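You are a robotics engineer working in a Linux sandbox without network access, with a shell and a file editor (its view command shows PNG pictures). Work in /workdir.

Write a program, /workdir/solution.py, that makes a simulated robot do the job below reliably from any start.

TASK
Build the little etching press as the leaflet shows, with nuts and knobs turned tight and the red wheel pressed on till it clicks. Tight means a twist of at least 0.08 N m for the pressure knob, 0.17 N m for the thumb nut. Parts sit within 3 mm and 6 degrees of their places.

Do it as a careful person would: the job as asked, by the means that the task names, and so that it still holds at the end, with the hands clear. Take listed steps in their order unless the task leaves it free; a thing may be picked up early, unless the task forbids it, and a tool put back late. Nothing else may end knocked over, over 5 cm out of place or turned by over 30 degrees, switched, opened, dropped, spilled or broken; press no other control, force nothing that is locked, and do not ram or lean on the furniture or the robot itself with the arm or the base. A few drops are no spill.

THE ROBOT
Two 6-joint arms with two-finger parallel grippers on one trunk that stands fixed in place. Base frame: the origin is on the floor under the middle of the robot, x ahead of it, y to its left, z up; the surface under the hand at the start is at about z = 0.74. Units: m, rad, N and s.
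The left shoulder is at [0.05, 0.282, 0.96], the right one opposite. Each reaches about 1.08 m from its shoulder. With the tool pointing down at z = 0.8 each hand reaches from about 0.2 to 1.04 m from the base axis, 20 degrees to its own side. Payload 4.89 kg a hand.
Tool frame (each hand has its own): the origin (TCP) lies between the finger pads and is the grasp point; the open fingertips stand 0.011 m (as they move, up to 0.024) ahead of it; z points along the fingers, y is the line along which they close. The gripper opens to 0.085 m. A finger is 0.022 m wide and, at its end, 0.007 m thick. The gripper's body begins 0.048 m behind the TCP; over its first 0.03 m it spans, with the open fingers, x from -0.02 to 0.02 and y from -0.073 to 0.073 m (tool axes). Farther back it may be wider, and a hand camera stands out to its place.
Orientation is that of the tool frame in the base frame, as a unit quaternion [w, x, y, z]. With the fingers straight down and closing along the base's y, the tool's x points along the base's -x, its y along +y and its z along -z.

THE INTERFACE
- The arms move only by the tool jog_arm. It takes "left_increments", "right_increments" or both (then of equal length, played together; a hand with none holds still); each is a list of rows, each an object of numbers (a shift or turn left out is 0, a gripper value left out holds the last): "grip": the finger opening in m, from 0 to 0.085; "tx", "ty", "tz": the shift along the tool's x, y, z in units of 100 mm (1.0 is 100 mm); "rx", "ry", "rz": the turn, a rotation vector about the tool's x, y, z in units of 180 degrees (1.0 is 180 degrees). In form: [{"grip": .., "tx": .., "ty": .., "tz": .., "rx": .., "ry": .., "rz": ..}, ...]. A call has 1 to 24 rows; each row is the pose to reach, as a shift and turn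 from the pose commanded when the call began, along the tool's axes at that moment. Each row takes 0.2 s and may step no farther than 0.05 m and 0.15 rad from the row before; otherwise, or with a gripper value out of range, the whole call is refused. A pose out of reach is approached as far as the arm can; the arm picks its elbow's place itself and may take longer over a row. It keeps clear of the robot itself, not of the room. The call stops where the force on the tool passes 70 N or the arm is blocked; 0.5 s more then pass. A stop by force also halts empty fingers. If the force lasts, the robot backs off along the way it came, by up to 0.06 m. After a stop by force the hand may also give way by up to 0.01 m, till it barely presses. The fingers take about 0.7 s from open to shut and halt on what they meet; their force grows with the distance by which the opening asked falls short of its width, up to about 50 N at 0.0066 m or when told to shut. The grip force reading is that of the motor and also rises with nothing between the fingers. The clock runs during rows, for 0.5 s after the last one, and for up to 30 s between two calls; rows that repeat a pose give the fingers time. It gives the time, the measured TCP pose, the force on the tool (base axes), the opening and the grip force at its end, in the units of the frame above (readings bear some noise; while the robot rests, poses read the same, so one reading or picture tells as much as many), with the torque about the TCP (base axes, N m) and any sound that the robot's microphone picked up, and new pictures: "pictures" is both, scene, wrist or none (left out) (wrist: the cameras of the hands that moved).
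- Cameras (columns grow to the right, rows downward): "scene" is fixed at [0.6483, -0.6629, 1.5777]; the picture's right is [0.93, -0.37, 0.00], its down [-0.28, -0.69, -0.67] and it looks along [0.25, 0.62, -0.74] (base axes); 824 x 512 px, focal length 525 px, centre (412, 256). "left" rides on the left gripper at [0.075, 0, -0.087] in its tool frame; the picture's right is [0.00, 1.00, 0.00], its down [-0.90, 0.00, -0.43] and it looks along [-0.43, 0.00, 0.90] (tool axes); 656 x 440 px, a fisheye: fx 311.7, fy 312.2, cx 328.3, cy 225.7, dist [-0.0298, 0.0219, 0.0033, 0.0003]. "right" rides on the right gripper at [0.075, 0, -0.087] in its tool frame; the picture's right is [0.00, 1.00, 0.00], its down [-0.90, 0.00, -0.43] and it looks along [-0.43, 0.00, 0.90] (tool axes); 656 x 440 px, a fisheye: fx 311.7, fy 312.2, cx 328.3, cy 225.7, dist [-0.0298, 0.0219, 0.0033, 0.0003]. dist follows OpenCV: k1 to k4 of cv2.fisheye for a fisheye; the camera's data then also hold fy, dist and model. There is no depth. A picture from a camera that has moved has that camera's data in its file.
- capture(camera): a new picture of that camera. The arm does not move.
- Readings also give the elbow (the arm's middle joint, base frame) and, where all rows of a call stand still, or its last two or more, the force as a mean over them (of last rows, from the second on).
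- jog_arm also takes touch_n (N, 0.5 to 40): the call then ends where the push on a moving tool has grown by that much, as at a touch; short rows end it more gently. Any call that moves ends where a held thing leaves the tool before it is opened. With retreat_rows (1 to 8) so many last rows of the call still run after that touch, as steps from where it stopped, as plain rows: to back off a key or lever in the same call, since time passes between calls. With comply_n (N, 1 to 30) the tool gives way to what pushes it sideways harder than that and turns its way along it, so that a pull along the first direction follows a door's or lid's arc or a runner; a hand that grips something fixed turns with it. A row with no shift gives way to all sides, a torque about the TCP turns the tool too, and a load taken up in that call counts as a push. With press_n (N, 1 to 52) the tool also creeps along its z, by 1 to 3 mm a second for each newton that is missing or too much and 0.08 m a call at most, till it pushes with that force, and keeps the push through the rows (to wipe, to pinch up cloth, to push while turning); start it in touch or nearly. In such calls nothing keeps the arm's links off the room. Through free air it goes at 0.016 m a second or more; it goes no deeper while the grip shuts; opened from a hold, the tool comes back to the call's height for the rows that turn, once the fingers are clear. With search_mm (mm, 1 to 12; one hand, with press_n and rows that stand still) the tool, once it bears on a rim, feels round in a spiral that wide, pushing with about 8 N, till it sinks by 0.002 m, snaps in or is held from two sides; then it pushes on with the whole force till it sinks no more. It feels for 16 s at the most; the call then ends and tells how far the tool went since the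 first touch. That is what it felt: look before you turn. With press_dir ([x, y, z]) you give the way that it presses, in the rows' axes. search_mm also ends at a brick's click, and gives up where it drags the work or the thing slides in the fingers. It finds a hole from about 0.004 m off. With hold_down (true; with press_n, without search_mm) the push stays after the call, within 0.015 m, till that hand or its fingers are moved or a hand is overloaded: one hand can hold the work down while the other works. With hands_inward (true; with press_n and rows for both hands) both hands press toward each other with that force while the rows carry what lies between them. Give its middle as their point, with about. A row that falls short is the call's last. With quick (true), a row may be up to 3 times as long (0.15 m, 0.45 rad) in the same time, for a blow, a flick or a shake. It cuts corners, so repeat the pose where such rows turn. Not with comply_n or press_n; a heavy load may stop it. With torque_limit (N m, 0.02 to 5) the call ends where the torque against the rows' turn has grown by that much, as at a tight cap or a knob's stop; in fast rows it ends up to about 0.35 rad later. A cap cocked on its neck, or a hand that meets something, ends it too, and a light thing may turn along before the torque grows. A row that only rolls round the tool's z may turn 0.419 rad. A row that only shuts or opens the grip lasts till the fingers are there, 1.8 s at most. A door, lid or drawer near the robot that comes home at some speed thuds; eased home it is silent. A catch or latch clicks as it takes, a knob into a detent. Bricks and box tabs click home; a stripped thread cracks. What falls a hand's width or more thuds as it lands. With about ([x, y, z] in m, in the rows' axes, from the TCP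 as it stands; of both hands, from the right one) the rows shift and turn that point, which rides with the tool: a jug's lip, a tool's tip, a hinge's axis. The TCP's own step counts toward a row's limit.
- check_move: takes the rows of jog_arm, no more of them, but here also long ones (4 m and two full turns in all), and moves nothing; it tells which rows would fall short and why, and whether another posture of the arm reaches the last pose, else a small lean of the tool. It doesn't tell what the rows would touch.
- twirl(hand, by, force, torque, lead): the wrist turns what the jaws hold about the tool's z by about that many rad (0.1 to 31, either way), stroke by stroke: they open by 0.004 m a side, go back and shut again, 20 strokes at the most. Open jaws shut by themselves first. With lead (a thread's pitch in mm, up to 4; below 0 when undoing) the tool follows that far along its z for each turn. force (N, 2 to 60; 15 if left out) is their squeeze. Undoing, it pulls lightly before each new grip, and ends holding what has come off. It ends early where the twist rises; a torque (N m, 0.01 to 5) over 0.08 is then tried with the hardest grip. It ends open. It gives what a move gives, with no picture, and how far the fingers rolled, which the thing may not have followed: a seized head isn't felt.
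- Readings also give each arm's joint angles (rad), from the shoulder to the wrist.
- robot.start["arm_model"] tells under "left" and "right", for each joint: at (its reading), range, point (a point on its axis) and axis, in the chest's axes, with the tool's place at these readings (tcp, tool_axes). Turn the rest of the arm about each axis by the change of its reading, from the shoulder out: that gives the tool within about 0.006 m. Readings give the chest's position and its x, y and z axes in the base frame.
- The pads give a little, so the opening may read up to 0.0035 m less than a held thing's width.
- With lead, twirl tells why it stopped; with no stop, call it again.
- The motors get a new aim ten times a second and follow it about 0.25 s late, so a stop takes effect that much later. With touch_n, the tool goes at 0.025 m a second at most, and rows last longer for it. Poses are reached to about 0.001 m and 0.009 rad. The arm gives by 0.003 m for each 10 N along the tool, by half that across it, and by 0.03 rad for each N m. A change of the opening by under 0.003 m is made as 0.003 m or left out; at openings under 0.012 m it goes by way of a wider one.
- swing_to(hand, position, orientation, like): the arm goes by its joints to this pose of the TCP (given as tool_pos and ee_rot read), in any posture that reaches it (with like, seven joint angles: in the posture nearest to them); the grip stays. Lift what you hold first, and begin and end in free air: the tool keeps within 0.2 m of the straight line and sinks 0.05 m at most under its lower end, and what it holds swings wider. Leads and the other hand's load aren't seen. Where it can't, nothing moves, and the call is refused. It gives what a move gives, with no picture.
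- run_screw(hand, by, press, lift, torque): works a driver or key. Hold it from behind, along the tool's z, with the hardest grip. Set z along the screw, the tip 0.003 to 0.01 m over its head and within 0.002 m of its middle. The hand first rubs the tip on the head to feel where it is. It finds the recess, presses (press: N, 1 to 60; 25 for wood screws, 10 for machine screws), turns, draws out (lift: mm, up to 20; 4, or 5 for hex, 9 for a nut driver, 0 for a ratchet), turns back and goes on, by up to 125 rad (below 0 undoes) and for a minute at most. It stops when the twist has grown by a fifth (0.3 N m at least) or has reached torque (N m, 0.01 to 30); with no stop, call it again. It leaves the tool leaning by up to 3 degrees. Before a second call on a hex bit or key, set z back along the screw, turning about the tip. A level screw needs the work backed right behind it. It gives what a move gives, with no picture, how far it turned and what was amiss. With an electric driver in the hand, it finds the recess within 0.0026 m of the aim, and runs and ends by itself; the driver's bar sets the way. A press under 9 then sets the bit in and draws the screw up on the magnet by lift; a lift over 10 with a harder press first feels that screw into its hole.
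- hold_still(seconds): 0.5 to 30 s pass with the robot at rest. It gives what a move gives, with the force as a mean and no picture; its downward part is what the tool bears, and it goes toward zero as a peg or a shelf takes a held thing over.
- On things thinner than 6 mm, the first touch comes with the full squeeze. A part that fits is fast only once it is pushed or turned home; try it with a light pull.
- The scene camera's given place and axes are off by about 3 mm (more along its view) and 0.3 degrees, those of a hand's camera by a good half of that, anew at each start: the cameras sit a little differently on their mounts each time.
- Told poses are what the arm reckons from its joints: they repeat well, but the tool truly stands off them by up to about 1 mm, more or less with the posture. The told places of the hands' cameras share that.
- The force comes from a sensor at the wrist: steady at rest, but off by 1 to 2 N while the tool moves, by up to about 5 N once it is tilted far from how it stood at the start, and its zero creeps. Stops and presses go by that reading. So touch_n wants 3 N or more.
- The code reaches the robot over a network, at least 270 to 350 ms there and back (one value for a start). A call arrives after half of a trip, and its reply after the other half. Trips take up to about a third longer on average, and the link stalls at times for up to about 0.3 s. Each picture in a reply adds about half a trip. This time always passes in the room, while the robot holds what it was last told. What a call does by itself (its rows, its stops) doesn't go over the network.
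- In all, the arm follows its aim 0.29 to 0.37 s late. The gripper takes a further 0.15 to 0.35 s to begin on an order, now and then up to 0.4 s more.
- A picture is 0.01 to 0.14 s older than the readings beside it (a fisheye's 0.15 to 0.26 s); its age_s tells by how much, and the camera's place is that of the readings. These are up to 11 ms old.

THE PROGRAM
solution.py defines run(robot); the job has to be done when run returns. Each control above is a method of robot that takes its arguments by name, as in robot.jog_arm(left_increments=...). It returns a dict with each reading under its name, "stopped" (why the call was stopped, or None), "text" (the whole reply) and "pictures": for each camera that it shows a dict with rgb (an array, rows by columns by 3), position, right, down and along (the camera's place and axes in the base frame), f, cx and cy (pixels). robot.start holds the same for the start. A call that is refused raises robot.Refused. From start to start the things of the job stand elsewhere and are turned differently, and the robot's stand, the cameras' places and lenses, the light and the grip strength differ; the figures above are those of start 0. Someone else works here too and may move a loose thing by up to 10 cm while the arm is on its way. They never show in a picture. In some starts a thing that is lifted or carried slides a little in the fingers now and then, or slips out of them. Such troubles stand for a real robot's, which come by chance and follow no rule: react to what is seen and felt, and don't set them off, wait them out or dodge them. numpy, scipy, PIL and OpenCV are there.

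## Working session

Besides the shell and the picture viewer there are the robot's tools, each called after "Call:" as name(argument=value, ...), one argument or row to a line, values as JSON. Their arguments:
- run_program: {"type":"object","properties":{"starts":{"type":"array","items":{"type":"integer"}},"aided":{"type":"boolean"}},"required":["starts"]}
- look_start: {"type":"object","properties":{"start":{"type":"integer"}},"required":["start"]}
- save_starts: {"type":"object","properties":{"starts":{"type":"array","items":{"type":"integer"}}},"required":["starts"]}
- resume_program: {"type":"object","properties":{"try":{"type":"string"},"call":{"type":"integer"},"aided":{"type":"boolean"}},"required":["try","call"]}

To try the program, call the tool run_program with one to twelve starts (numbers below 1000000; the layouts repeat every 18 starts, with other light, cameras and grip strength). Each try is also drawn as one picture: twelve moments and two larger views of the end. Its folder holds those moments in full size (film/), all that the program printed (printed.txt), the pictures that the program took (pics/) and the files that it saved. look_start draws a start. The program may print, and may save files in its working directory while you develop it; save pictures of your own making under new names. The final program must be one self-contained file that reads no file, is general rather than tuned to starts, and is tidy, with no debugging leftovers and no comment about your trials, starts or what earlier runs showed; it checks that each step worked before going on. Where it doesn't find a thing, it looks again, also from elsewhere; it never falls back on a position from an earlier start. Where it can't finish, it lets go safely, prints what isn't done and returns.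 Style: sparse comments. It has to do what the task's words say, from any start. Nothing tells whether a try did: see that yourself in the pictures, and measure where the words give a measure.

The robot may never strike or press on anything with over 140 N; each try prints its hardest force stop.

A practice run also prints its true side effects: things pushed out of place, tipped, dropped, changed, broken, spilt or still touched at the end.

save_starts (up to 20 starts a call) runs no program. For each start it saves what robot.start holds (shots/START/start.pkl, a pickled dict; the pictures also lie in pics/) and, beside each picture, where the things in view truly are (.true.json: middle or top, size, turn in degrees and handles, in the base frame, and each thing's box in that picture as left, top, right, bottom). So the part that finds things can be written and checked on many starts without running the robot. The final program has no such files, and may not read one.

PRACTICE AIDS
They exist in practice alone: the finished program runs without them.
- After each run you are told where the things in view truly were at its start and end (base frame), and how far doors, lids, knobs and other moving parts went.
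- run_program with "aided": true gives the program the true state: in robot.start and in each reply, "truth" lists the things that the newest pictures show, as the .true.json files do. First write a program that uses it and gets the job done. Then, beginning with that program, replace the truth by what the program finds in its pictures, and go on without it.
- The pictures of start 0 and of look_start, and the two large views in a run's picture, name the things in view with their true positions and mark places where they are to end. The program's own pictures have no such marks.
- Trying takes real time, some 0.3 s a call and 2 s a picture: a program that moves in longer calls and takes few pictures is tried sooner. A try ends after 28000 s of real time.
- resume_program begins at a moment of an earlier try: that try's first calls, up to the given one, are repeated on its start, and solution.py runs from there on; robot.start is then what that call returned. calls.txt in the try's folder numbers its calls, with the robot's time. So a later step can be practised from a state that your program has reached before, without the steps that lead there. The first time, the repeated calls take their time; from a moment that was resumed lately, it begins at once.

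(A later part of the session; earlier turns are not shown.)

```bash
cd /workdir; cat src/f_find.py src/g_bench.py
```

```text
# ---------------------------------------------------------------- finding things

PLATE_HEIGHT = 0.761


def blueness(rgb):
    return (rgb[..., 2] - rgb[..., 0]) / (rgb[..., 2] + rgb[..., 0] + 20)


def spot_press(views):
    """The pose of the blue base plate, from where the views see blue at its height; None if they don't."""
    cell = 3 * MM
    ground = np.stack(np.meshgrid(np.arange(0.5, 1.15, cell), np.arange(-0.5, 0.5, cell), [PLATE_HEIGHT],
                                  indexing="ij"), -1)[:, :, 0]
    seen, blue = 0, 0
    for view in views:
        uv = view.project(ground)
        shown = view.shows(uv)
        seen, blue = seen + shown, blue + (shown & (blueness(view.colours(uv)) > 0.08))
    mask = ((seen > 1) & (blue > 0.7 * seen)).astype(np.uint8)
    for operation, size in ((cv2.MORPH_CLOSE, 3), (cv2.MORPH_OPEN, 7)):
        mask = cv2.morphologyEx(mask, operation, np.ones((size, size), np.uint8))
    labels = cv2.connectedComponents(mask)[1]
    points = ground[(labels == np.bincount(labels.ravel(), (blue * mask).ravel()).argmax()) & (mask > 0)]
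    if len(points) * cell ** 2 < 0.012:
        return None
    yaw = min(range(-45, 46), key=lambda a: np.ptp(points @ turn(Z, a), axis=0)[:2].prod())
    local = points @ turn(Z, yaw)
    T = pose(turn(Z, yaw) @ (local.min(0) + local.max(0)) / 2, turn(Z, yaw))
    starts = [shifted(T, np.array([x, y, 0]) * MM) for x in (-16, -8, 0, 8) for y in (-10, 0, 10)]
    views = sorted(views, key=lambda view: np.linalg.norm(view.eye - T[:3, 3] + 0.1 * X))
    freedom = twist((X, Y), (Z,), 6, 2)
    T = max((fit(views[:4], BASE, S, freedom, reaches=(8, 6, 3), step=8 * MM) for S in starts), key=lambda f: f[1])[0]
    return fit(views[:10], BASE, T, np.vstack([twist((X, Y), (Z,), 1, 0.3), twist((Z,), (), 0.3)]), None, (4, 3), 4 * MM)[0]


# Brightness, warmth and greenness beside the board's wood, and how much each varies.
TINTS = {"grey": ((-0.38, -0.29, -0.05), (0.25, 0.07, 0.04)), "steel": ((-0.1, -0.28, -0.04), (0.6, 0.12, 0.05)),
         "cream": ((0.18, -0.12, 0.0), (0.25, 0.06, 0.03)), "brass": ((-0.35, 0.62, 0.19), (0.7, 0.33, 0.09)),
         "blue": ((-0.6, -0.8, -0.01), (0.5, 0.25, 0.08)), "brown": ((-0.95, 0.1, -0.1), (0.35, 0.16, 0.06)),
         "black": ((-1.3, -0.24, -0.05), (0.5, 0.2, 0.06)), "red": ((-1.0, 0.85, -0.4), (0.7, 0.35, 0.16)),
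         "slate": ((-0.55, -0.1, -0.01), (0.5, 0.25, 0.08))}
TABLE_TINT = (0.17, -0.27, -0.04)
PIXEL, CELL, LEVEL, RIM = 1.3 * MM, 2 * MM, 3 * MM, 56


def tint(rgb):
    return np.log(rgb + 8) @ np.array([(1 / 3, 1, -0.5), (1 / 3, 0, 1), (1 / 3, -1, -0.5)], np.float32)


def likeness(tints, look):
    usual, spread = np.array(TINTS[look], np.float32)
    return 1 / (1 + (((tints - usual) / spread) ** 2).sum(-1) ** 2 / 4)


def wood_tint(view, B):
    """The tint that the board's wood has in this picture."""
    ground = patch((-260, 140), 560, 0)[::89] * MM
    floor = floor_under(ground)
    uv = view.project(apply(B, ground + np.outer(floor, Z)))
    tints = tint(view.colours(uv)) - np.outer(floor == TABLE_TOP, TABLE_TINT)
    return np.median(tints[view.shows(uv)], 0).astype(np.float32)


class Evidence:
    """How well the views agree, for each place and height over the bench, on a level edge or on a colour."""

    def __init__(self, views, B, known):
        self.xs, self.ys = np.arange(-0.27, 0.2, CELL), np.arange(-0.56, 0.56, CELL)
        self.maps, self.layers = [], {}
        side = np.arange(-300, 301) * PIXEL
        square = np.stack(np.meshgrid(side, side, [0], indexing="ij"), -1)[:, :, 0]
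        for view in views:
            eye = apply(inverse(B), view.eye)
            uv = view.project(apply(B, square + eye * [1, 1, 0]))
            rgb, weight = view.colours(uv), view.shows(uv) * (1 + dot(square, square) / eye[2] ** 2) ** -1.5
            rays = apply(inverse(B), known.outline(view, None, 1.5 * MM)[0]) - eye
            cells = np.rint(rays[:, :2] * eye[2] / -rays[:, 2:] / PIXEL + 300).astype(int)
            fresh = np.ones(weight.shape, np.uint8)
            fresh[tuple(cells[((cells >= 0) & (cells <= 600)).all(1)].T)] = 0
            fresh = cv2.erode(fresh, np.ones((3, 3), np.uint8))
            dx, dy = (cv2.Sobel(rgb, -1, k, 1 - k, scale=1 / 8) for k in (0, 1))
            xx, xy, yy = dot(dx, dx), dot(dx, dy), dot(dy, dy)
            power = [np.sqrt(np.abs(xx * s * s - 2 * xy * s * c + yy * c * c))
                     for c, s, _ in np.float32([turn(Z, 22.5 * k)[:, 0] for k in range(8)])]
            clear = [np.maximum(power[k] - 1.5 * power[k - 4] - 1, 0) * fresh for k in range(8)]
            tints = tint(rgb) - wood_tint(view, B)
            maps = {"seen": 1, **{k: cv2.blur(c / (c + 5), (2, 2)) for k, c in enumerate(clear)},
                    **{look: likeness(tints, look) for look in TINTS}}
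            self.maps.append((eye, {key: np.pad(m * weight * 255, 1).astype(np.uint8) for key, m in maps.items()}))

    def layer(self, key, level):
        if (key, level) not in self.layers:
            total = np.zeros((len(self.xs), len(self.ys)), np.float32)
            for eye, maps in self.maps:
                i, j = (np.clip(np.rint((a - e) * eye[2] / (eye[2] - level * LEVEL) / PIXEL + 301.5), 0, 602).astype(int)
                        for a, e in zip((self.xs, self.ys), eye))
                total += maps[key][i][:, j]
            if key != "seen":
                total = np.pad(total / (self.layer("seen", level) + 100) * 255, RIM).astype(np.uint8)
            self.layers[key, level] = total
        return self.layers[key, level]

    def match(self, points, keys):
        """The mean evidence at these points, for each shift of them over the bench."""
        score = np.zeros((len(self.xs), len(self.ys)), np.uint16)
        for (i, j, level), key in zip(np.rint(points / [CELL, CELL, LEVEL] + [RIM, RIM, 0]).astype(int), keys):
            score += self.layer(key, level)[i:i + len(self.xs), j:j + len(self.ys)]
        return score * np.float32(1 / 255 / len(points))

    def guesses(self, kind, rest):
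        """The likeliest poses, in the board's frame, of a kind that lies in this way."""
        T, yaws, points, tangents, spots, looks = rest
        ground = np.stack(np.meshgrid(self.xs, self.ys, [0], indexing="ij"), -1)[:, :, 0]
        inside = -Shape([box((-205, 145), 400, 900, "wood")]).distance(ground.reshape(-1, 3)).reshape(ground.shape[:2])
        racks = (RESTS.distance(ground.reshape(-1, 3)).reshape(inside.shape) < 0.07) & kind.racked
        reach, found = np.hypot(*points.T[:2]).max(), []
        floors = [(TABLE_TOP, (inside < 0) * (0.7 if reach > 0.04 else 1)), (BOARD_TOP, (inside > -5 * MM) & ~racks),
                  (RACK_TOP, racks) if kind.racked else (-16.5 * MM, ((inside < 6 * MM) & (inside > -reach)) * 0.85)]
        for height, allowed in floors:
            best, best_yaw = np.zeros((2,) + inside.shape, np.float32)
            for yaw in yaws:
                S = pose(Z * height, turn(Z, yaw))
                ways = np.rint((np.degrees(np.arctan2(tangents[:, 1], tangents[:, 0])) + yaw) / 22.5).astype(int) % 8
                first, second = (self.match(apply(S, points[half]), ways[half]) for half in (slice(22), slice(22, 44)))
                score = np.sqrt(first * second) * (self.match(apply(S, spots), looks) + 0.1) ** 2
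                best_yaw[score > best] = yaw
                best = np.maximum(best, score)
            best = (best * allowed).astype(np.float32)
            around = np.ones((int(reach / CELL / 4) * 2 + 3,) * 2, np.uint8)
            found += [(best[i, j], pose(ground[i, j] + Z * height, turn(Z, best_yaw[i, j])) @ T)
                      for i, j in np.argwhere((best == cv2.dilate(best, around)) & (best > 0.02))]
        return (T for _, T in sorted(found, key=lambda f: -f[0]))


@functools.lru_cache(maxsize=None)
def rests_of(kind):
    """Each way that a kind may lie: its pose, the turns that tell apart, and what shows from above."""
    found = []
    for up in kind.ups:
        R = align(unit(up), Z)
        T = pose(-(R @ kind.middle) * [1, 1, 0] - Z * (kind.skin @ R[2]).min(), R)
        shape, eye = kind.shape.at(T), Z * 0.4
        points, tangents = shape.edges(eye, MM)
        level = shape.showing(eye, points, tangents) & (np.abs(tangents[:, 2]) < 0.8)
        halves = [np.nonzero(level & (np.abs(tangents[:, :2]).argmax(1) == k))[0] for k in (0, 1)]
        keep = np.concatenate([half[np.linspace(0, len(half) - 1, 22).astype(int)] for half in halves])
        rays = unit(np.random.default_rng(0).uniform(*np.percentile(points, (0, 100), 0), (200, 3)) - eye)
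        depth, solid, _ = shape.cast(eye, rays)
        hit = np.nonzero((depth < 8) & np.isin(shape.look[solid], list(TINTS)))[0][:20]
        spots = eye + rays[hit] * depth[hit, None]
        sunk = spots * [1, 1, 0] + np.outer(spots[:, 2] * np.linspace(0.1, 1, len(hit)), Z)
        spots = np.where(shape.distance(sunk)[:, None] < -3 * MM, sunk, spots)
        same = [a for a in (15, 180, 360) if np.abs(kind.alike[:, :3, :3] - R.T @ turn(Z, a) @ R).max((1, 2)).min() < 0.01]
        step = np.degrees(3 * MM / np.hypot(*points.T[:2]).max())
        yaws = np.linspace(0, same[0], 1 if same[0] == 15 else int(same[0] / step / 2 + 1) * 2, endpoint=False)
        found.append((T, yaws, points[keep], tangents[keep], spots, shape.look[solid[hit]]))
    return found


def best_views(views, point, count):
    """The nearest views of a point, all from the same camera."""
    shown = sorted((v for v in views if v.shows(v.project(point[None]))[0]), key=lambda v: np.linalg.norm(v.eye - point))
    return [view for view in shown if view.camera == shown[0].camera][:count]


def refit(views, kind, T, freedom, others, reaches=(8, 4, 3)):
    """Fits a part, turning it about its middle."""
    middle = pose(apply(T, kind.middle))
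    step = np.clip(kind.size / 24, 1.2 * MM, 4 * MM)
    M, support = fit(views, kind.shape.at(inverse(middle) @ T), middle, freedom, others, reaches, step)
    return M @ inverse(middle) @ T, support


def judge(views, part, others, B):
    """How well the edges bear a part out, whether its colours do, and how much speaks for it in all."""
    shape, looks, tints = part.shape, [], []
    points = apply(part.T, part.kind.skin[::len(part.kind.skin) // 500 + 1]) * 0.85 + part.middle * 0.15
    for view in views:
        rays, uv = unit(points - view.eye), view.project(points)
        depth, solid, _ = shape.cast(view.eye, rays)
        seen = (depth < others.cast(view.eye, rays)[0]) & (depth < 8) & view.shows(uv)
        looks.append(shape.look[solid[seen]])
        tints.append(tint(view.colours(uv)[seen]) - wood_tint(view, B))
    looks, tints = np.concatenate(looks), np.vstack(tints)
    shown = sorted((look for look in TINTS if (looks == look).sum() > 5), key=lambda look: -(looks == look).sum())
    colours = np.array([likeness(tints[looks == look], look).mean() for look in shown])
    found = measure(views, part.kind.shape, part.T, others, 3, 1.5 * MM)
    if not found or not len(colours):
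        return 0.0, False, 0.0
    place, weight = edge_peaks(*found[:2])
    edges = (weight * np.exp(-place ** 2 / 2)).max(1)
    if DEBUG: part.colours=colours
    return edges.mean(), colours[0] > 0.48 and colours.min() > 0.17, (edges - 0.17).sum() / len(views) * (1 + (colours - 0.35).sum())


def floor_under(points):
    """The height of the board or the table under points in the board's frame."""
    return np.where(BOARD.distance(points * [1, 1, 0] + Z * BOARD_TOP) < 0.1 * MM, BOARD_TOP, TABLE_TOP)


def settle(views, part, others, B):
    """Fits a part that rests flat or, at the board's edge, may have tipped over it."""
    kind, T = part.kind, inverse(B) @ part.T
    skin, middle = apply(T, kind.skin), apply(T, kind.middle)
    floor = floor_under(skin)
    flat = np.vstack([twist((X, Y), (Z,), 2.5, 4), twist((Z,), (), 0.2)])
    if floor.min() == floor.max() and abs(skin[:, 2].min() - floor[0]) < 2 * MM or kind.size > 0.11:
        part.T = refit(views, kind, part.T, flat, others)[0]
        return
    outward = -X if middle[0] < -0.17 else X if middle[0] > 0.12 else Y * np.sign(middle[1])
    tipped = twist((X, Y, Z), (X, Y, Z), 1.5, np.degrees(3 * MM / kind.size))
    fits = []
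    for degrees in (0, 11, 22):
        S = turned(T, turn(np.cross(Z, outward), degrees), middle + Z * 0.005)
        skin = apply(S, kind.skin)
        S, support = refit(views[:4], kind, B @ shifted(S, Z * (floor_under(skin) - skin[:, 2]).max()), flat, others, (8, 4))
        fits += [(support + 0.03, S)] * (degrees == 0)
        if support > 0.2:
            fits.append(refit(views, kind, S, tipped, others, (6, 4, 3))[::-1])
    part.T = max(fits, key=lambda f: f[0])[1]


DEBUG=[]
def clashes(part, shape):
    return shape.near(part.middle, part.kind.size).distance(apply(part.T, part.kind.core)).min() < -0.5 * MM


def find_parts(views, B, kinds, known):
    """Finds a part for each of these kinds beside what is known, the clearest first. B is the board's frame."""
    scenery, solid = known + FURNITURE.at(B), known + (RESTS + KEEP_OUT).at(B)
    evidence = Evidence(views, B, scenery)
    guesses = {kind: [(evidence.guesses(kind, rest), rest[1][-1] > 180) for rest in rests_of(kind)] for kind in set(kinds)}
    missing, tried, found = list(kinds), [], []

    def weigh(part):
        best, others = best_views(views, part.middle, 6), scenery.near(part.middle, 0.2)
        if len(best) < 2:
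            return 0.0
        settle(best, part, others, B)
        tried.append((*judge(best, part, others, B), part))
        return tried[-1][0]

    for more, enough in ((1, 0.45), (2, 0.35), (4, 0.3), (6, 0.27), (8, 0.25)):
        for kind in dict.fromkeys(missing):
            for poses, sided in guesses[kind]:
                free = (part for part in (Part(kind, B @ T) for T in poses) if not clashes(part, solid))
                for part in itertools.islice(free, missing.count(kind) + more):
                    other_way = Part(kind, turned(part.T, turn(Z, 180), part.middle))
                    if weigh(part) > 0.22 and sided:
                        weigh(other_way)
        rivals = []
        if DEBUG: DEBUG[:]=[tried]
        for edges, coloured, _, part in sorted(tried, key=lambda t: -t[2]):
            if part.kind in missing and coloured and not any(clashes(part, shape) for shape in rivals + [solid]):
                rivals.append(part.shape)
                if edges > enough:
                    missing.remove(part.kind)
                    found.append(part)
                    solid += part.shape
                    note("found", part.kind.name, enough, edges, apply(inverse(B), part.middle) / MM, angle(part.T[:3, 2], Z))
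    return found


# ---------------------------------------------------------------- the bench

class Bench:
    """The arms, the press and the parts, as far as they are known."""

    def __init__(self, robot):
        self.robot, self.P, self.parts = robot, None, []
        self.arms = [Arm(robot, name) for name in ("left", "right")]

    def things(self, *without):
        return sum((p.shape for p in self.parts if p not in without and p.T is not None), FIXTURE.at(self.P))

    def room(self, *without):
        if self.P is None:
            return Room(Shape([box((560, 1500), 900, (700, 915), "rack")]))
        return Room(self.things(*without) + KEEP_OUT.at(self.P))

    def travel(self, arm, goal, opening=None, look=False):
        """Takes the hand to a pose through free air."""
        opening = arm.opening if opening is None else opening
        width = opening if arm.part is None else arm.width
        path = route(arm, self.room(arm.part), goal, width, 0.04 if arm.part is None else 0.03)
        stopped = arm.follow(path + [goal] * (2 if look else 0), None if arm.part else opening, look)
        if stopped:
            raise Trouble(f"the {arm.name} arm was stopped on its way: {stopped}")
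        return arm.view() if look else None

    def park(self, arm):
        rest = pose((0.42, -0.56 * arm.side, 1.02), DOWN)
        if gap(arm.T, rest)[0] > 0.02:
            self.travel(arm, rest)

    def go(self, arm, goal, opening=None, look=False):
        self.park(self.arms[self.arms[0] is arm])
        return self.travel(arm, goal, opening, look)

    def survey(self, attempt=0):
        """Pictures of the whole work area from above; each attempt takes them from other places."""
        views, R = [], turn(Z, (0, 30, -30)[attempt % 3]) @ DOWN
        for arm, ys in zip(self.arms, ((0.40, 0.24, 0.08), (-0.40, -0.24, -0.08))):
            spots = [(x, y + stagger - 0.04 * (attempt % 2))
                     for x, stagger, order in ((0.63, -0.03, 1), (0.73, 0.03, -1), (0.82, 0, 1)) for y in ys[::order]]
            shots = [self.go(arm, arm.drawn_in(pose((x, y, 0.965), R)), WIDE_OPEN, True) for x, y in spots]
            views += arm.calibrate(shots)
        return views
```

```bash
cd /workdir; cat src/h_build.py src/i_screw.py; cat work/build.py work/devtools.py work/dev.py; cat work/t_pl.py work/t_sv.py work/t_col.py work/t_f.py
```

```text
# ---------------------------------------------------------------- building

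class Step:
    """A part's seat in the press, and how far ahead of it the straight way in begins (mm)."""

    def __init__(self, kind, seat, way, end=0, pitch=0):
        self.kind, self.seat, self.way = kind, pose(np.array(seat) * MM), np.array(way) * MM
        self.end, self.pitch = end * MM, pitch * MM


STEPS = ([Step(FRAME, (x, 0, 0), Z * 153) for x in (45, -45)]
         + [Step(DRIVE_ROLLER, (0, 0, 34), Z * 99), Step(BED, (0, 0, 50), Z * 75),
            Step(GREY_FELT, (0, 0, 58), Z * 67), Step(CREAM_FELT, (0, 0, 63), Z * 62),
            Step(TOP_ROLLER, (0, 0, 84), Z * 49)]
         + [Step(BLOCK, (x, 0, 90.3), Z * 35) for x in (45, -45)]
         + [Step(BAR, (x, 0, 119), Z * 33) for x in (45, -45)]
         + [Step(NUT, (j * 45, k * 40, 136.8), Z * 16, 131, 1) for j, k in PAIRS[::-1]]
         + [Step(KNOB, (x, 0, 121.2), Z * 17, 114, 1.25) for x in (45, -45)]
         + [Step(WHEEL, (-61, 0, 34), -X * 28)])


class Builder:
    def __init__(self, bench):
        self.bench = bench

    def plan(self, part, step):
        kind, P = part.kind, self.bench.P
        stops = [Stop(part.T @ kind.alike, Z * HOVER, (0.016, 0.008)),
                 Stop(P @ step.seat @ kind.alike, P[:3, :3] @ step.way, (0.007, 0.004))]
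        return plan_grip(self.bench.arms, self.bench.room(part), kind, stops)

    def pick(self, part, plan):
        bench, arm = self.bench, plan.arm
        part.T = plan.poses[0]
        view = bench.go(arm, shifted(part.T @ plan.grip, Z * HOVER), plan.openings[0], look=True)
        T, support = fit([view], part.kind.shape, part.T, twist((X, Y), (Z,), 2, 2), bench.things(part))
        note("hover", part.kind.name, support, (T[:3, 3] - part.T[:3, 3]) / MM, view=view, shapes=[part.kind.shape.at(T)], others=bench.things(part))
        part.T = T
        hand = T @ plan.grip
        stopped = arm.follow(arm.line(shifted(hand, Z * 0.02)) + [hand], touch_n=8)
        note("down", stopped, (arm.T[:3, 3] - hand[:3, 3]) / MM, np.degrees(gap(arm.T, hand)[1]))
        arm.grip(0)
        note("closed", arm.width / MM, plan.width / MM, arm.force)
        arm.part, part.grip = part, inverse(T) @ arm.T
        arm.move(shifted(arm.aim, Z * HOVER), 0.015)

    def held(self, arm, view, others):
        """Measures how the part sits in the fingers."""
        part, axes = arm.part, view.tool[:3, :3].T
        freedom = np.vstack([twist(axes[::2], axes[1:2], 1.5, 2), twist(axes[1:2], axes[::2], 0.5, 0.3)])
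        guess = view.tool @ inverse(part.grip)
        centre = pose(view.tool[:3, 3] + axes[2] * 0.01)
        T, support = fit([view], part.kind.shape.at(inverse(centre) @ guess), centre, freedom, others, (8, 4, 3), 1.5 * MM)
        part.T = T @ inverse(centre) @ guess
        part.grip = inverse(part.T) @ view.tool
        note("held", support, (part.T[:3, 3] - guess[:3, 3]) / MM, np.degrees(rotvec(part.T[:3, :3] @ guess[:3, :3].T)))
        return support

    def aim(self, arm, seat, way):
        """Brings the held part in line with its seat, by sight of both. Gives the seat as this hand sees it."""
        bench, part = self.bench, arm.part
        view = bench.go(arm, shifted(seat @ part.grip, way), look=True)
        self.held(arm, view, bench.things(part))
        press = sum((p.shape for p in bench.parts if p.built), BASE.at(bench.P))
        centre = pose(seat[:3, 3] + way)
        freedom = np.vstack([twist((X, Y, Z), (Z,), 0.7, 0.15), twist((), (X, Y), 0, 0.1)])
        T, support = fit([view], press.at(inverse(centre)), centre, freedom, part.shape, (5, 3))
        shift = T @ inverse(centre)
        note("press", support, (T[:3, 3] - centre[:3, 3]) / MM, np.degrees(rotvec(T[:3, :3])), view=view,
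             shapes=[part.shape, press.at(shift)])
        seat = shift @ seat
        arm.move(shifted(seat @ part.grip, way))
        return seat

    def lower(self, arm, seat, way):
        """Brings the held part home along its way, feeling round where it catches."""
        hand, out = seat @ arm.part.grip, unit(way)
        left = np.linalg.norm(way)
        for _ in range(8):
            ahead = (arm.aim[:3, 3] - hand[:3, 3]) @ out
            stopped = arm.move(shifted(arm.aim, -out * (ahead + 0.004)), 0.01, touch_n=12)
            before, left = left, (arm.T[:3, 3] - hand[:3, 3]) @ out
            note("lowered", bool(stopped), (arm.T[:3, 3] - hand[:3, 3]) / MM, arm.force, arm.torque)
            if left < 3 * MM:
                return
            if before - left < 1.5 * MM:
                arm.press(-out, 10, search_mm=3)
                note("searched", (arm.T[:3, 3] - hand[:3, 3]) / MM, arm.force, arm.reply["text"].splitlines()[-1])
        raise Trouble("it does not go in")

    def release(self, arm, opening, way):
        part, arm.part = arm.part, None
        part.T = arm.T @ inverse(part.grip)
        arm.grip(opening)
        arm.follow(arm.line(shifted(arm.aim, way), 0.02))


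# ---------------------------------------------------------------- turning nuts and knobs

class Stroke:
    """A grip on a nut or knob, and the angles between which the hand can turn with it."""

    def __init__(self, arm, grip, width, first, last):
        self.arm, self.grip, self.width, self.first, self.last = arm, grip, width, first, last

    def hand(self, seat, degrees):
        return seat @ pose(R=turn(Z, degrees)) @ self.grip

    def path(self, seat, start, end, step, lead=0.0):
        return [self.hand(shifted(seat, Z * lead * (a - start) / 360), a)
                for a in np.linspace(start, end, int(abs(end - start) / step) + 2)[1:]]


def plan_stroke(arms, room, kind, seat):
    """The arm and grip with the best sweep about a seat, or None."""
    grips, widths, costs = grips_of(kind)
    angles = np.arange(-360, 361, 10)
    spins = np.array([seat @ pose(R=turn(Z, a)) for a in angles])

    def longest(ok):
        runs = [list(run) for good, run in itertools.groupby(range(len(ok)), lambda k: ok[k]) if good]
        run = max(runs, key=len, default=[0])
        extra = max(0, len(run) - 19) // 2
        return run[extra:extra + 19]

    def worth(option):
        return option[0] + 40 / len(longest(option[3]))

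    options = []
    for arm, g in itertools.product(arms, np.nonzero(grips[:, 2, 2] < -0.75)[0]):
        ease = strain(arm, spins @ grips[g], Z * 0.02)
        roll = np.abs(arm.joints_for(spins @ grips[g])[:, 5])
        off_axis = np.linalg.norm(grips[g][:2, 3]) / 0.01
        options.append([costs[g] + off_axis + 0.3 * ease.min(), arm, g, np.isfinite(ease) & (roll < 2.7), False])
    for _ in range(60):
        best = min(options, key=worth)
        _, arm, g, ok, checked = best
        run = longest(ok)
        if len(run) < 5:
            break
        if checked:
            return Stroke(arm, grips[g], widths[g], angles[run[-1]], angles[run[0]])
        for k in np.nonzero(ok[:36])[0]:
            if min(room.clearance(spins[k] @ grips[g], widths[g] + more) for more in (0, 0.009)) < 1.3 * MM:
                ok[k::36] = False
        best[4] = True
    return None


def twist_on(arm, seat):
    """How hard the thread resists the hand, about its own axis."""
    return (arm.torque + np.cross(arm.T[:3, 3] - seat[:3, 3], arm.force))[2]


def screw_down(bench, part, step):
    """Turns a nut or knob that stands on its thread till it is tight."""
    kind = part.kind
    end = pose(part.T[:3, 3], bench.P[:3, :3])
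    end[2, 3] = bench.P[2, 3] + step.end
    stroke = plan_stroke(bench.arms, bench.room(part), kind, end)
    arm, loose = stroke.arm, stroke.width + 0.009
    seat = pose(part.T[:3, 3], bench.P[:3, :3])
    view = bench.go(arm, shifted(stroke.hand(seat, stroke.first), Z * 0.03), loose, look=True)
    T, support = fit([view], kind.shape, seat, twist((X, Y, Z), (), 1.0), bench.things(part), (8, 4, 3), 1.2 * MM)
    note("standing", support, (T[:3, 3] - seat[:3, 3]) / MM, view=view, shapes=[kind.shape.at(T)], others=bench.things(part))
    seat = T
    arm.move(stroke.hand(seat, stroke.first), 0.015, touch_n=8)
    at, total = stroke.first, 0
    for _ in range(40):
        back = stroke.path(seat, at, stroke.first, 20)
        arm.follow([arm.aim] + back + back[-1:] * 2, loose, quick=True)
        arm.grip(stroke.width - 0.0055)
        zero = twist_on(arm, seat)
        stopped = arm.follow(stroke.path(seat, stroke.first, stroke.last, 8, step.pitch), torque_limit=0.1)
        at = stroke.first + np.degrees(rotvec(arm.T[:3, :3] @ stroke.hand(seat, (stroke.first + stroke.last) / 2)[:3, :3].T))[2] - (stroke.first - stroke.last) / 2
        total += stroke.first - at
        seat = shifted(seat, -Z * step.pitch * (stroke.first - at) / 360)
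        note("stroke", total, (seat[2, 3] - bench.P[2, 3]) / MM, arm.width / MM, arm.force, twist_on(arm, seat) - zero, stopped)
        if stopped:
            break
    part.T = seat
    return stroke, at
"""python3 build.py [tail.py [state.pkl]] -> solution.py"""
import sys, glob, base64, zlib
src=''.join(open(f).read() for f in sorted(glob.glob('/workdir/src/[a-y]_*.py')))
if len(sys.argv)>1:
    blob=base64.b64encode(zlib.compress(open(sys.argv[2],'rb').read())).decode() if len(sys.argv)>2 else ''
    src+='\n\nSTATE=%r\n'%blob+open('/workdir/work/devtools.py').read()+'\n'+open(sys.argv[1]).read()
compile(src,'solution.py','exec')
open('/workdir/solution.py','w').write(src)
print(len(src.splitlines()),'lines')
import pickle, base64, zlib, time
np.set_printoptions(precision=2,suppress=True,linewidth=170)
class Spy:
    def __init__(s,robot): s.robot=robot; s.start=robot.start; s.Refused=robot.Refused; s.n=0; s.loud=False; s.t=robot.start['time_s']
    def __getattr__(s,name):
        f=getattr(s.robot,name)
        def call(**kw):
            r=f(**kw); s.n+=1; s.t=r.get('time_s',s.t)
            if s.loud: print('   #',s.n,name,{k:(len(v) if isinstance(v,list) and 'incr' in k else v) for k,v in kw.items()},'\n     ',' | '.join(l for l in r['text'].splitlines() if not l.startswith(('chest','left_joint','right_joint','left_elbow','right_elbow','left joints','right joints','left_ee','right_ee','time_s')) and not l.startswith('left_' if 'right_increments' in kw or kw.get('hand')=='right' else 'right_')))
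            return r
        return call
def pack_view(v): return dict(camera=getattr(v,'camera',None),T=v.T,tool=getattr(v,'tool',None),focal=v.focal,centre=v.centre,lens=v.lens,rgb=v.rgb.astype(np.uint8))
def overlay(view, shapes, zoom=3, pad=14, others=None, gamma=0.8, step=1.5e-3, size=(640,480)):
    pts=[view.project(s.outline(view,sum(shapes[:k]+shapes[k+1:],others) if others else (sum((shapes[:k]+shapes[k+1:])[1:],(shapes[:k]+shapes[k+1:])[0]) if len(shapes)>1 else None),step)[0]) for k,s in enumerate(shapes)]
    allp=np.vstack(pts)
    if not len(allp): allp=np.array([[0,0],[655,439.]])
    lo=np.maximum(allp.min(0)-pad,0).astype(int); hi=np.minimum(allp.max(0)+pad,view.rgb.shape[1::-1]).astype(int)
    zoom=min(size[0]/(hi-lo)[0],size[1]/(hi-lo)[1],6)
    im=(255*(view.rgb[lo[1]:hi[1],lo[0]:hi[0]]/255)**gamma).astype(np.uint8)
    im=cv2.resize(im,None,fx=zoom,fy=zoom,interpolation=cv2.INTER_CUBIC)
    for k,p in enumerate(pts):
        for u in (p-lo+0.5)*zoom-0.5: cv2.circle(im,(int(u[0]*16),int(u[1]*16)),10,[(0,255,0),(255,0,255),(0,255,255),(255,0,0)][k%4],-1,cv2.LINE_AA,4)
    return im
SPY=[None]; COUNT=[0]
def note(*words,view=None,shapes=None,others=None):
    n=SPY[0].n if SPY[0] else 0
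    print(f'[{n} {SPY[0].t if SPY[0] else 0:.0f}s]',*[f'{w:.2f}' if isinstance(w,(float,np.floating)) else w for w in words],flush=True)
    if view is not None:
        COUNT[0]+=1
        cv2.imwrite(f'o_{n:03d}_{COUNT[0]:03d}_{words[0]}.jpg',overlay(view,shapes,others=others)[...,::-1],[1,92])
KINDS={k.name:k for k in (FRAME,DRIVE_ROLLER,TOP_ROLLER,BED,GREY_FELT,CREAM_FELT,BLOCK,BAR,NUT,KNOB,WHEEL)}
def dump(b,name,**extra):
    d=dict(P=b.P,parts=[(p.kind.name,{k:v for k,v in p.__dict__.items() if k!='kind'}) for p in b.parts],
           arms=[dict(aim=a.aim,mount=a.mount,told_mount=a.told_mount,root=a.root,limits=a.limits,opening=a.opening,part=None if a.part is None else b.parts.index(a.part)) for a in b.arms],n=b.robot.n,extra=extra)
    pickle.dump(d,open(f'st_{b.robot.n:03d}_{name}.pkl','wb'))
def restore(robot):
    d=pickle.loads(zlib.decompress(base64.b64decode(STATE)))
    spy=SPY[0]=Spy(robot); spy.n=d['n']
    b=object.__new__(Bench); b.robot=spy; b.P=d['P']; b.parts=[]; b.arms=[]
    for name,v in d['parts']:
        p=Part(KINDS[name],None); p.__dict__.update(v); b.parts.append(p)
    for name,v in zip(('left','right'),d['arms']):
        a=object.__new__(Arm); a.robot,a.name,a.side=spy,name,1 if name=='right' else -1
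        a.__dict__.update(v); a.part=None if v['part'] is None else b.parts[v['part']]; a.read(robot.start); a.aim=v.get('aim',a.T); b.arms.append(a)
    return b,d['extra']
import sys, json, glob, os, pickle, time
sys.path.insert(0,'/workdir/work')
from PIL import Image
from mont import mont
def _src(skip=()):
    return ''.join(open(f).read() for f in sorted(glob.glob('/workdir/src/[a-y]_*.py')))
open('/workdir/work/_all.py','w').write(_src())
from _all import *
import _all
np.set_printoptions(precision=2,suppress=True,linewidth=170)
def pic(p):
    p=p.replace('.png','')
    d=json.load(open(p+'.json')); d['rgb']=np.array(Image.open(p+'.png').convert('RGB')); return d
def lv(p): return View(pic(p))
def qpose(p,q): return pose(p,Rotation.from_quat(np.roll(q,-1)).as_matrix())
def overlay(view, shapes, zoom=3, pad=12, others=None, gamma=0.8, step=1.5e-3, size=None, centre=None):
    pts=[view.project(s.outline(view,others,step)[0]) for s in shapes]
    allp=np.vstack(pts)
    if not len(allp): allp=np.array([[0,0],[655,439.]])
    lo=np.maximum(allp.min(0)-pad,0).astype(int); hi=np.minimum(allp.max(0)+pad,view.rgb.shape[1::-1]).astype(int)
    if size: zoom=min(size[0]/(hi-lo)[0],size[1]/(hi-lo)[1])
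    im=(255*(view.rgb[lo[1]:hi[1],lo[0]:hi[0]]/255)**gamma).astype(np.uint8)
    im=cv2.resize(im,None,fx=zoom,fy=zoom,interpolation=cv2.INTER_CUBIC)
    for k,p in enumerate(pts):
        for u in (p-lo+0.5)*zoom-0.5: cv2.circle(im,(int(u[0]*16),int(u[1]*16)),14,[(0,255,0),(255,0,255),(0,255,255),(255,0,0)][k%4],-1,cv2.LINE_AA,4)
    return im

def ray(v,uv):
    uv=np.asarray(uv,float); q=(uv-v.centre)/v.focal
    r=np.linalg.norm(q,axis=-1,keepdims=True)+1e-12; t=r.copy()
    if v.lens is None: t=np.arctan(r)
    else:
        for _ in range(8): t=r/v.bend(t)
    return np.concatenate([q/r*np.sin(t),np.cos(t)],-1)@v.T[:3,:3].T
def on_plane(v,uv,k,val):
    d=ray(v,uv); return v.eye+d*((val-v.eye[k])/d[...,k])[...,None]
_K={}
def cal(run,hand,start):
    key=(run,hand)
    if key not in _K:
        s=pickle.load(open(f'/workdir/shots/{start}/start.pkl','rb'))
        H=qpose(s[hand+'_tool_pos'],s[hand+'_ee_rot'])
        v=View(s['pictures'][hand]).moved(inverse(H))
        C,sup=mount_error([v])
        _K[key]=(v.T,inverse(C)@v.T)
        print('cal',hand,C[:3,3]*1000,sup)
    return _K[key]
def cv(run,n,hand,start=0):
    told,true=cal(run,hand,start)
    v=lv(f'/workdir/runs/{run}/pics/{n:03d}_{hand}')
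    H=v.T@inverse(told); v.T=H@true; v.H=H
    return v
def grid(v,o,ex,ey,x0,x1,y0,y1,res,step=5,gain=1.3):
    o=np.asarray(o,float)*MM
    a,b=np.meshgrid(np.arange(x0,x1,res),np.arange(y1,y0,-res))
    m=v.project(o+(a[...,None]*np.asarray(ex)+b[...,None]*np.asarray(ey))*MM).astype(np.float32)
    im=np.clip(cv2.remap(v.rgb,m[...,0],m[...,1],cv2.INTER_CUBIC),0,255)
    im=(255*(im/255.)**(1/gain)).astype(np.uint8); ov=im.copy()
    for x in np.arange(np.ceil(x0/step)*step,x1,step):
        u=int(round((x-x0)/res)); cv2.line(ov,(u,0),(u,im.shape[0]),(0,255,255),1)
        if round(x/step)%2==0: cv2.putText(im,'%d'%round(x),(u+1,im.shape[0]-3),0,0.35,(255,0,0),1)
    for y in np.arange(np.ceil(y0/step)*step,y1,step):
        u=int(round((y1-y)/res)); cv2.line(ov,(0,u),(im.shape[1],u),(0,255,255),1)
        if round(y/step)%2==0: cv2.putText(im,'%d'%round(y),(1,u-1),0,0.35,(255,0,0),1)
    return cv2.addWeighted(im,0.75,ov,0.25,0)
def unpack(d):
    v=object.__new__(View); v.T,v.tool,v.focal,v.centre,v.lens=d['T'],d['tool'],d['focal'],d['centre'],d['lens']
    v.rgb=d['rgb'].astype(np.float32); v.soft=cv2.GaussianBlur(v.rgb,(0,0),0.7); v.hand=hand_at(d.get('width',0.085))[0].at(v.tool); return v
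def survey(run): return [unpack(d) for d in pickle.load(open(glob.glob(f'/workdir/runs/{run:03d}_*/survey.pkl')[0],'rb'))]
from t_g import *
import _all
from t_plan import Rb
KN={k.name:k for k in ALL}
def setup(i):
    rb=Rb(); rb.start=pickle.load(open(f'/workdir/shots/{i%18}/start.pkl','rb')); b=Bench(rb); b.P=b.B=cachedP(i)
    b.parts=[Part(KN[n],T) for n,T in pickle.load(open(f'/tmp/F{i}.pkl','rb'))]; return b
if __name__=='__main__':
  for i in map(int,sys.argv[1:]):
    b=setup(i); B=Builder(b); line=[]
    for st in _all.STEPS:
        part=[p for p in b.parts if p.kind is st.kind and not p.built][0]; t=time.time()
        plan=B.plan(part,st)
        if plan is None:
            one=plan_grip(b.arms,b.room(part),part.kind,[Stop(part.T@part.kind.alike,Z*HOVER,(0.016,0.008))])
            line.append(f'{st.kind.name} u{angle(part.T[:3,2],Z):.0f} {apply(inverse(b.P),part.middle)*1e3}: NONE pick={one is not None} ({time.time()-t:.0f}s)')
        elif plan.cost>8 or time.time()-t>5: line.append(f'{st.kind.name} u{angle(part.T[:3,2],Z):.0f}: c{plan.cost:.1f} lean {angle((plan.poses[0]@plan.grip)[:3,2],-Z):.0f}/{angle((plan.poses[1]@plan.grip)[:3,2],-Z):.0f} ({time.time()-t:.0f}s)')
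        part.T=b.P@st.seat; part.built=True
    print(i,b.P[1,3].round(2),'; '.join(line),flush=True)
from dev import *
from t_plan import parts_of
def sv(i):
    f='/workdir/runs/006_start0/survey.pkl' if i==0 else glob.glob(f'/workdir/runs/*_start{i}/survey.pkl')[0]
    V=[unpack(d) for d in pickle.load(open(f,'rb'))]
    for k,v in enumerate(V): v.camera=k//(len(V)//2)
    return V
if __name__=='__main__':
    i=int(sys.argv[1]); V=sv(i)
    mont([v.rgb.astype(np.uint8) for v in V],3,'/tmp/m.png',0.8)
    for v in V: print(v.eye, v.T[:3,2])
from t_sv import *
import collections
STARTS=[0,1,2,3,4,5,6,7,8,9,10,11,13]
def cachedP(i):
    f=f'/tmp/P{i}.pkl'
    if not os.path.exists(f):
        V=sv(i); P=spot_press(V)
        pickle.dump(P,open(f,'wb'))
    return pickle.load(open(f,'rb'))
if __name__=='__main__':
    D=collections.defaultdict(list)
    for i in STARTS:
        V=sv(i); P=cachedP(i); P0,parts=parts_of(i); print(i,(P[:3,3]-P0[:3,3]-Z*.002)*1e3)
        S=sum((p.shape for p in parts if p.T[2,2]>.99 or p.kind in (DRIVE_ROLLER,TOP_ROLLER)),FIXTURE.at(P))
        uv=np.stack(np.meshgrid(np.arange(2,656,5.),np.arange(2,440,5.)),-1).reshape(-1,2)
        for v in V:
            u=uv[v.shows(uv)]; r=v.rays(u); u=u[r[:,2]<-.65]; r=r[r[:,2]<-.65]
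            t,s,n=S.cast(v.eye,r); look=np.where(t<8,S.look[s],'none'); c=np.log(v.colours(u)+8)
            if (look=='wood').sum()<50: continue
            ref=np.median(c[look=='wood'],0)
            for l in set(look): D[l].append((c[look==l]-ref)[:60])
    pickle.dump(dict(D),open('/tmp/col.pkl','wb'))
    for l,a in D.items():
        a=np.vstack(a); f=np.stack([a.mean(1),a[:,0]-a[:,2],a[:,1]-(a[:,0]+a[:,2])/2],1)
        print(f'{l:6s}',len(a),*[np.percentile(f[:,k],[10,25,50,75,90]) for k in range(3)])
from t_g import *
import _all
LOG=[]
_all.DEBUG.append(0)
_all.note=lambda *w,**k: LOG.append(w)
KINDS=[s.kind for s in _all.STEPS]
for i in map(int,sys.argv[1:]):
    V=sv(i); P=cachedP(i); P0,parts=parts_of(i); t=time.time(); LOG.clear()
    F=find_parts(V,P,KINDS,BASE.at(P))
    out=[]
    for p,w in zip(F,LOG):
        k=p.kind; q=min([q for q in parts if q.kind is k],key=lambda q:np.linalg.norm(apply(p.T,mid(k))-apply(q.T,mid(k))))
        d=(apply(p.T,mid(k))-apply(q.T,mid(k)))*1e3
        tilt=angle(p.T[:3,2],Z); tt=angle(q.T[:3,2],Z)
        if (np.linalg.norm(d)>3 or abs(tilt-tt)>4) and not (k is KNOB and np.linalg.norm(d)>30 and w[3]>.4) or w[3]<0.3 or p.T[:3,0]@q.T[:3,0]<0.99 and k in (WHEEL,DRIVE_ROLLER): out.append(f'{k.name} r{w[2]} e{w[3]:.2f} d{np.round(d,1) if np.linalg.norm(d)<30 else "?"} u{tilt:.0f}/{tt:.0f}')
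    print(i,(P[:3,3]-P0[:3,3]-Z*.002)*1e3,len(F),f'{time.time()-t:.0f}s','; '.join(out),flush=True)
    pickle.dump([(p.kind.name,p.T) for p in F],open(f'/tmp/F{i}.pkl','wb'))
    if os.environ.get('RIV'):
      for p in F:
        r=sorted([(round(t[2]),t[3].kind.name[:9],round(angle(t[3].T[:3,2],Z))) for t in _all.DEBUG[0] if np.linalg.norm(t[3].middle-p.middle)<0.015 and (t[3].kind is not p.kind or angle(t[3].T[:3,2],p.T[:3,2])>40 or t[3] is p)],reverse=True)
        if len(r)>1 and r[1][0]>0.8*r[0][0]: print('     ',r[:3])
```

```bash
cd /workdir; for f in work/tail_a.py work/tail_e.py work/tail_f.py work/tail_g.py work/t_plan.py work/t_g.py; do echo "## $f"; cat $f; done; cat /tmp/a /tmp/b; ps aux | grep t_f | head; ls runs
```

```text
## work/tail_a.py
def run(robot):
    spy=SPY[0]=Spy(robot); b=Bench(spy); B=Builder(b)
    views=b.survey()
    b.P=spot_press(views)
    b.P,s=fit(views,BASE,b.P,np.vstack([twist((X,Y,Z),(Z,),1,.3),twist((),(X,Y),0,.05)]),None,(4,3),4*MM); note('press',b.P[:3,3]*1e3,np.degrees(rotvec(b.P[:3,:3])),s)
    b.parts=[Part(KINDS[n],T) for n,T in pickle.loads(zlib.decompress(base64.b64decode(STATE)))]
    for k,step in enumerate(STEPS[:11]):
        dump(b,f'step{k}')
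        spy.loud=k==0
        part=[p for p in b.parts if p.kind is step.kind and not p.built][0]
        plan=B.plan(part,step); arm=plan.arm
        B.pick(part,plan)
        seat=B.aim(arm,plan.poses[1],step.way)
        dump(b,f'aimed{k}',seat=seat,opening=plan.openings[1])
        try: B.lower(arm,seat,step.way)
        except Trouble as e: print(e); return
        B.release(arm,plan.openings[1],step.way); part.built=True
        note('placed',(inverse(b.P)@part.T)[:3,3]*1e3)
    dump(b,'step11')
## work/tail_e.py
def run(robot):
    b,ex=restore(robot); B=Builder(b); spy=b.robot; spy.n=219
    arm=b.arms[0]; arm.aim=arm.T; part=arm.part
    c=ex['c']; c[2]=ex['z']-0.0005
    at=lambda deg,z: pose([c[0],c[1],z],turn(Z,deg)@DOWN)
    z=c[2]; last=lambda: [l for l in arm.reply['text'].splitlines() if ':' not in l or l.startswith(('stopped','sound','heard'))]
    arm.move(at(0,z+0.02)); arm.move(at(0,z)); a=0; total=0
    for k in range(12):
        path=[at(a,z)]+[at(d,z) for d in np.linspace(a,90,9)[1:]]
        arm.follow(path,0.033); arm.grip(0.019); t0=arm.torque[2]; g=arm.reply['left_finger_force']; w=arm.width
        st=arm.follow([at(d,z-(90-d)/360*0.001) for d in np.linspace(90,-90,10)[1:]],torque_limit=0.1)
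        a=np.degrees(rotvec(arm.T[:3,:3]@DOWN.T))[2]; total+=90-a; z-=(90-a)/360*0.001
        note('stroke',total,'w',w*1e3,g,'z',arm.T[2,3]*1e3,'F',arm.force,'T',t0,arm.torque,last())
        if st: break
    dump(b,'snug',c=c,z=z,a=a)
    arm.follow([at(a,z)]+[at(d,z) for d in np.linspace(a,90,9)[1:]],0.033); a=90
    for grip in (0.019,0.0):
        arm.grip(grip); note('grip',arm.width*1e3,arm.reply['left_finger_force'],arm.torque)
        for d in (2,2,3,3,5,5,10,10,20,20):
            a-=d; arm.move(at(a,z)); note(a,np.degrees(rotvec(arm.T[:3,:3]@DOWN.T))[2],arm.force,arm.torque,last())
    arm.grip(0.04); arm.move(shifted(arm.aim,Z*0.04))
    print(arm.reply.keys())
## work/tail_f.py
def run(robot):
    b,ex=restore(robot); B=Builder(b); spy=b.robot; spy.n=255
    arm=b.arms[0]; arm.aim=arm.T; arm.part.T=b.P@pose([-.045,.04,.131]); arm.part.built=True; arm.part=None
    step=STEPS[16]
    part=[p for p in b.parts if p.kind is KNOB][0]
    plan=B.plan(part,step); arm=plan.arm
    B.pick(part,plan)
    seat=B.aim(arm,plan.poses[1],step.way)
    h=lambda: (inverse(b.P)@arm.T@inverse(part.grip))[:3,3]*1e3
    arm.move(shifted(arm.aim,-Z*0.025),0.004,touch_n=5); note('knob at',h())
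    arm.press(-Z,5); note('knob at',h(),arm.force)
    if h()[2]>129.5:
        arm.press(-Z,8,search_mm=3); note('knob at',h(),arm.force,arm.reply['stopped'])
    dump(b,'on',seat=seat)
    B.release(arm,plan.openings[1],Z*0.03)
    stroke,a=screw_down(b,part,step); arm=stroke.arm
    dump(b,'snug')
    last=lambda: [l for l in arm.reply['text'].splitlines() if not l.startswith(('left','right','time','chest'))]
    arm.follow([arm.aim]+stroke.path(part.T,a,stroke.first,8),0.036); a=stroke.first
    arm.grip(0); z=twist_on(arm,part.T)
    for d in (2,2,3,3,5,5,10,10,10,10,20,20,20,20):
        a-=d; arm.move(stroke.hand(part.T,a)); note(a,arm.force,twist_on(arm,part.T)-z,last())
    arm.grip(0.04); arm.move(shifted(arm.aim,Z*0.04)); part.built=True
    dump(b,'end')
## work/tail_g.py
def run(robot):
    b,ex=restore(robot); B=Builder(b); spy=b.robot
    step=STEPS[17]
    part=[p for p in b.parts if p.kind is WHEEL][0]
    plan=B.plan(part,step); arm=plan.arm
    note('plan',arm.name,plan.grip[:3,3]*1e3,(plan.poses[1]@plan.grip)[:3,2])
    B.pick(part,plan)
    seat=B.aim(arm,plan.poses[1],step.way)
    dump(b,'aimed',seat=seat)
    h=lambda: (inverse(b.P)@arm.T@inverse(part.grip))[:3,3]*1e3
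    last=lambda: [l for l in arm.reply['text'].splitlines() if not l.startswith(('left','right','time','chest'))]
    arm.move(shifted(arm.aim,X*0.03),0.004,touch_n=6); note('wheel at',h(),last())
    arm.press(X,6); note('wheel at',h(),arm.force,arm.torque,last())
    arm.follow([arm.aim]*2,None,True); v=arm.view(); B.held(arm,v,b.things(part)); note('touch',view=v,shapes=[part.shape])
    for f in (15,25,35,45,52):
        arm.press(X,f,4); note('wheel at',f,h(),arm.force,arm.torque,last(),[k for k in arm.reply if not k.startswith(('left','right','chest'))])
    arm.follow([arm.aim]*2,None,True); v=arm.view(); B.held(arm,v,b.things(part)); note('pressed',h(),view=v,shapes=[part.shape])
    B.release(arm,plan.openings[1],step.way)
    arm.follow([arm.aim]*2,None,True); v=arm.view()
    T,s=fit([v],WHEEL.shape,part.T,twist((X,Y,Z),(),2),b.things(part)); note('wheel',(inverse(b.P)@T)[:3,3]*1e3,s,view=v,shapes=[WHEEL.shape.at(T)])
## work/t_plan.py
from dev import *
class Rb: pass
NAMES={'drive roller':DRIVE_ROLLER,'top roller':TOP_ROLLER,'press bed':BED,'grey press felt':GREY_FELT,'cream press felt':CREAM_FELT,'side frame':FRAME,'bearing block':BLOCK,'bridge bar':BAR,'thumb nut':NUT,'pressure knob':KNOB}
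def parts_of(i):
    seen={}
    for c in ['scene','left','right']:
        for t in json.load(open(f'/workdir/shots/{i%18}/pics/000_{c}.true.json'))['things']: seen[(t['name'],tuple(t['centre']))]=t
    out=[]
    for t in seen.values():
        k=NAMES[t['name']]; c=np.array(t['centre']); R=turn(Z,t['yaw']+90)
        if k is DRIVE_ROLLER: T=pose(c+[0.009,0,0]); off=c[1]+0.111
        elif k is TOP_ROLLER: T=pose(c)
        else:
            if t['tilt']: R=turn(Z,t['yaw'])@turn(Y,t['tilt'])
            h=k.skin[:,2].max(); T=pose(c-R@Z*h/2,R)
        out.append(Part(k,T))
    out.append(Part(WHEEL,pose([0.926,-0.271+off,0.7757])))
    return pose([0.845,0.06+off,0.759]),out
STEPS=[(FRAME,(45,0,0),155),(FRAME,(-45,0,0),155),(DRIVE_ROLLER,(0,0,34),100),(BED,(0,0,50),75),(GREY_FELT,(0,0,58),67),(CREAM_FELT,(0,0,63),62),(TOP_ROLLER,(0,0,84),50),
 (BLOCK,(45,0,90.5),35),(BLOCK,(-45,0,90.5),35),(BAR,(45,0,119),33),(BAR,(-45,0,119),33)]+[(NUT,(j*45,k*40,140),12) for j,k in PAIRS]+[(KNOB,(45,0,127),10),(WHEEL,(-61,0,34),0)]
if __name__=='__main__':
  for i in map(int,sys.argv[1:]):
    rb=Rb(); rb.start=pickle.load(open(f'/workdir/shots/{i}/start.pkl','rb')); arms=[Arm(rb,n) for n in ('left','right')]
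    P,parts=parts_of(i); line=[]
    for kind,at,rise in STEPS:
        part=[p for p in parts if p.kind is kind and not p.built][0]
        shape=(FIXTURE+KEEP_OUT).at(P)
        for p in parts:
            if p is not part: shape=shape+p.shape
        room=Room(shape); goal=P@pose(np.array(at)*MM); t=time.time()
        plan=plan_grip(arms,room,kind,[Stop(part.T@kind.alike,Z*HOVER,(0.016,0.008)),Stop(goal@kind.alike,Z*rise*MM if rise else -X*0.03,(0.007,0.004))])
        if plan is None: line.append(f'{kind.name}: NONE ({time.time()-t:.1f}s)')
        else: line.append(f'{kind.name}: {plan.arm.name[0]} c{plan.cost:.1f} lean {angle((plan.poses[0]@plan.grip)[:3,2],-Z):.0f}/{angle((plan.poses[1]@plan.grip)[:3,2],-Z):.0f} ({time.time()-t:.1f}s)')
        part.T=goal; part.built=True
    print(i,P[1,3].round(2),'; '.join(line))
## work/t_g.py
from t_col import *
ALL=[FRAME,DRIVE_ROLLER,TOP_ROLLER,BED,GREY_FELT,CREAM_FELT,BLOCK,BAR,NUT,KNOB,WHEEL]
mid=lambda k:(k.skin.min(0)+k.skin.max(0))/2
if __name__=='__main__':
  for i in map(int,sys.argv[1:]):
    V=sv(i); P=cachedP(i); P0,parts=parts_of(i); t=time.time()
    E=Evidence(V,P,(BOARD+HOLDER+BASE).at(P)); print('start',i,round(time.time()-t,1))
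    for k in ALL:
        t=time.time(); g=E.guesses(k,8); out=[]
        for s,T in g[:9]:
            m=apply(P@T,mid(k)); d=[np.linalg.norm(m-apply(p.T,mid(k))) for p in parts if p.kind is k]
            out.append(f'{s:.2f}'+(f'*{np.argmin(d)}({min(d)*1e3:.0f},u{angle(T[:3,2],Z):.0f})' if min(d)<0.012 else f'({T[0,3]*1e3:.0f},{T[1,3]*1e3:.0f},u{angle(T[:3,2],Z):.0f})' if k in (FRAME,DRIVE_ROLLER) else ''))
        print(f'  {k.name:14s}{time.time()-t:4.1f}s',*out)
21 [-0.25 -0.24  0.1 ] 18 48s 
22 [-0.95  0.53 -0.95] 18 56s 
28 [-0.05  0.16 -0.42] 18 56s 
      [(97, 'bearing b', 0), (78, 'bearing b', 179), (36, 'bearing b', 106)]
30 [-0.53  0.46 -0.62] 18 48s 
root        28  0.0  0.0      0     0 ?        I<   03:22   0:00 [kworker/R-inet_frag_wq]
agent     4469  0.0  0.0   4320  2600 ?        S    09:09   0:00 grep t_f
002_start0
003_start0
004_start0
005_start0
006_start0
007_start0
008_start0
009_start0
010_start0
011_start0
012_start0
013_start0
014_start0
015_start0
016_start0
017_start1
017_start10
017_start11
017_start13
017_start2
017_start3
017_start4
017_start5
017_start6
017_start7
017_start8
017_start9
018_start21
018_start22
018_start23
018_start25
018_start26
018_start27
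018_start28
018_start30
018_start31
018_start32
018_start34
018_start35
```

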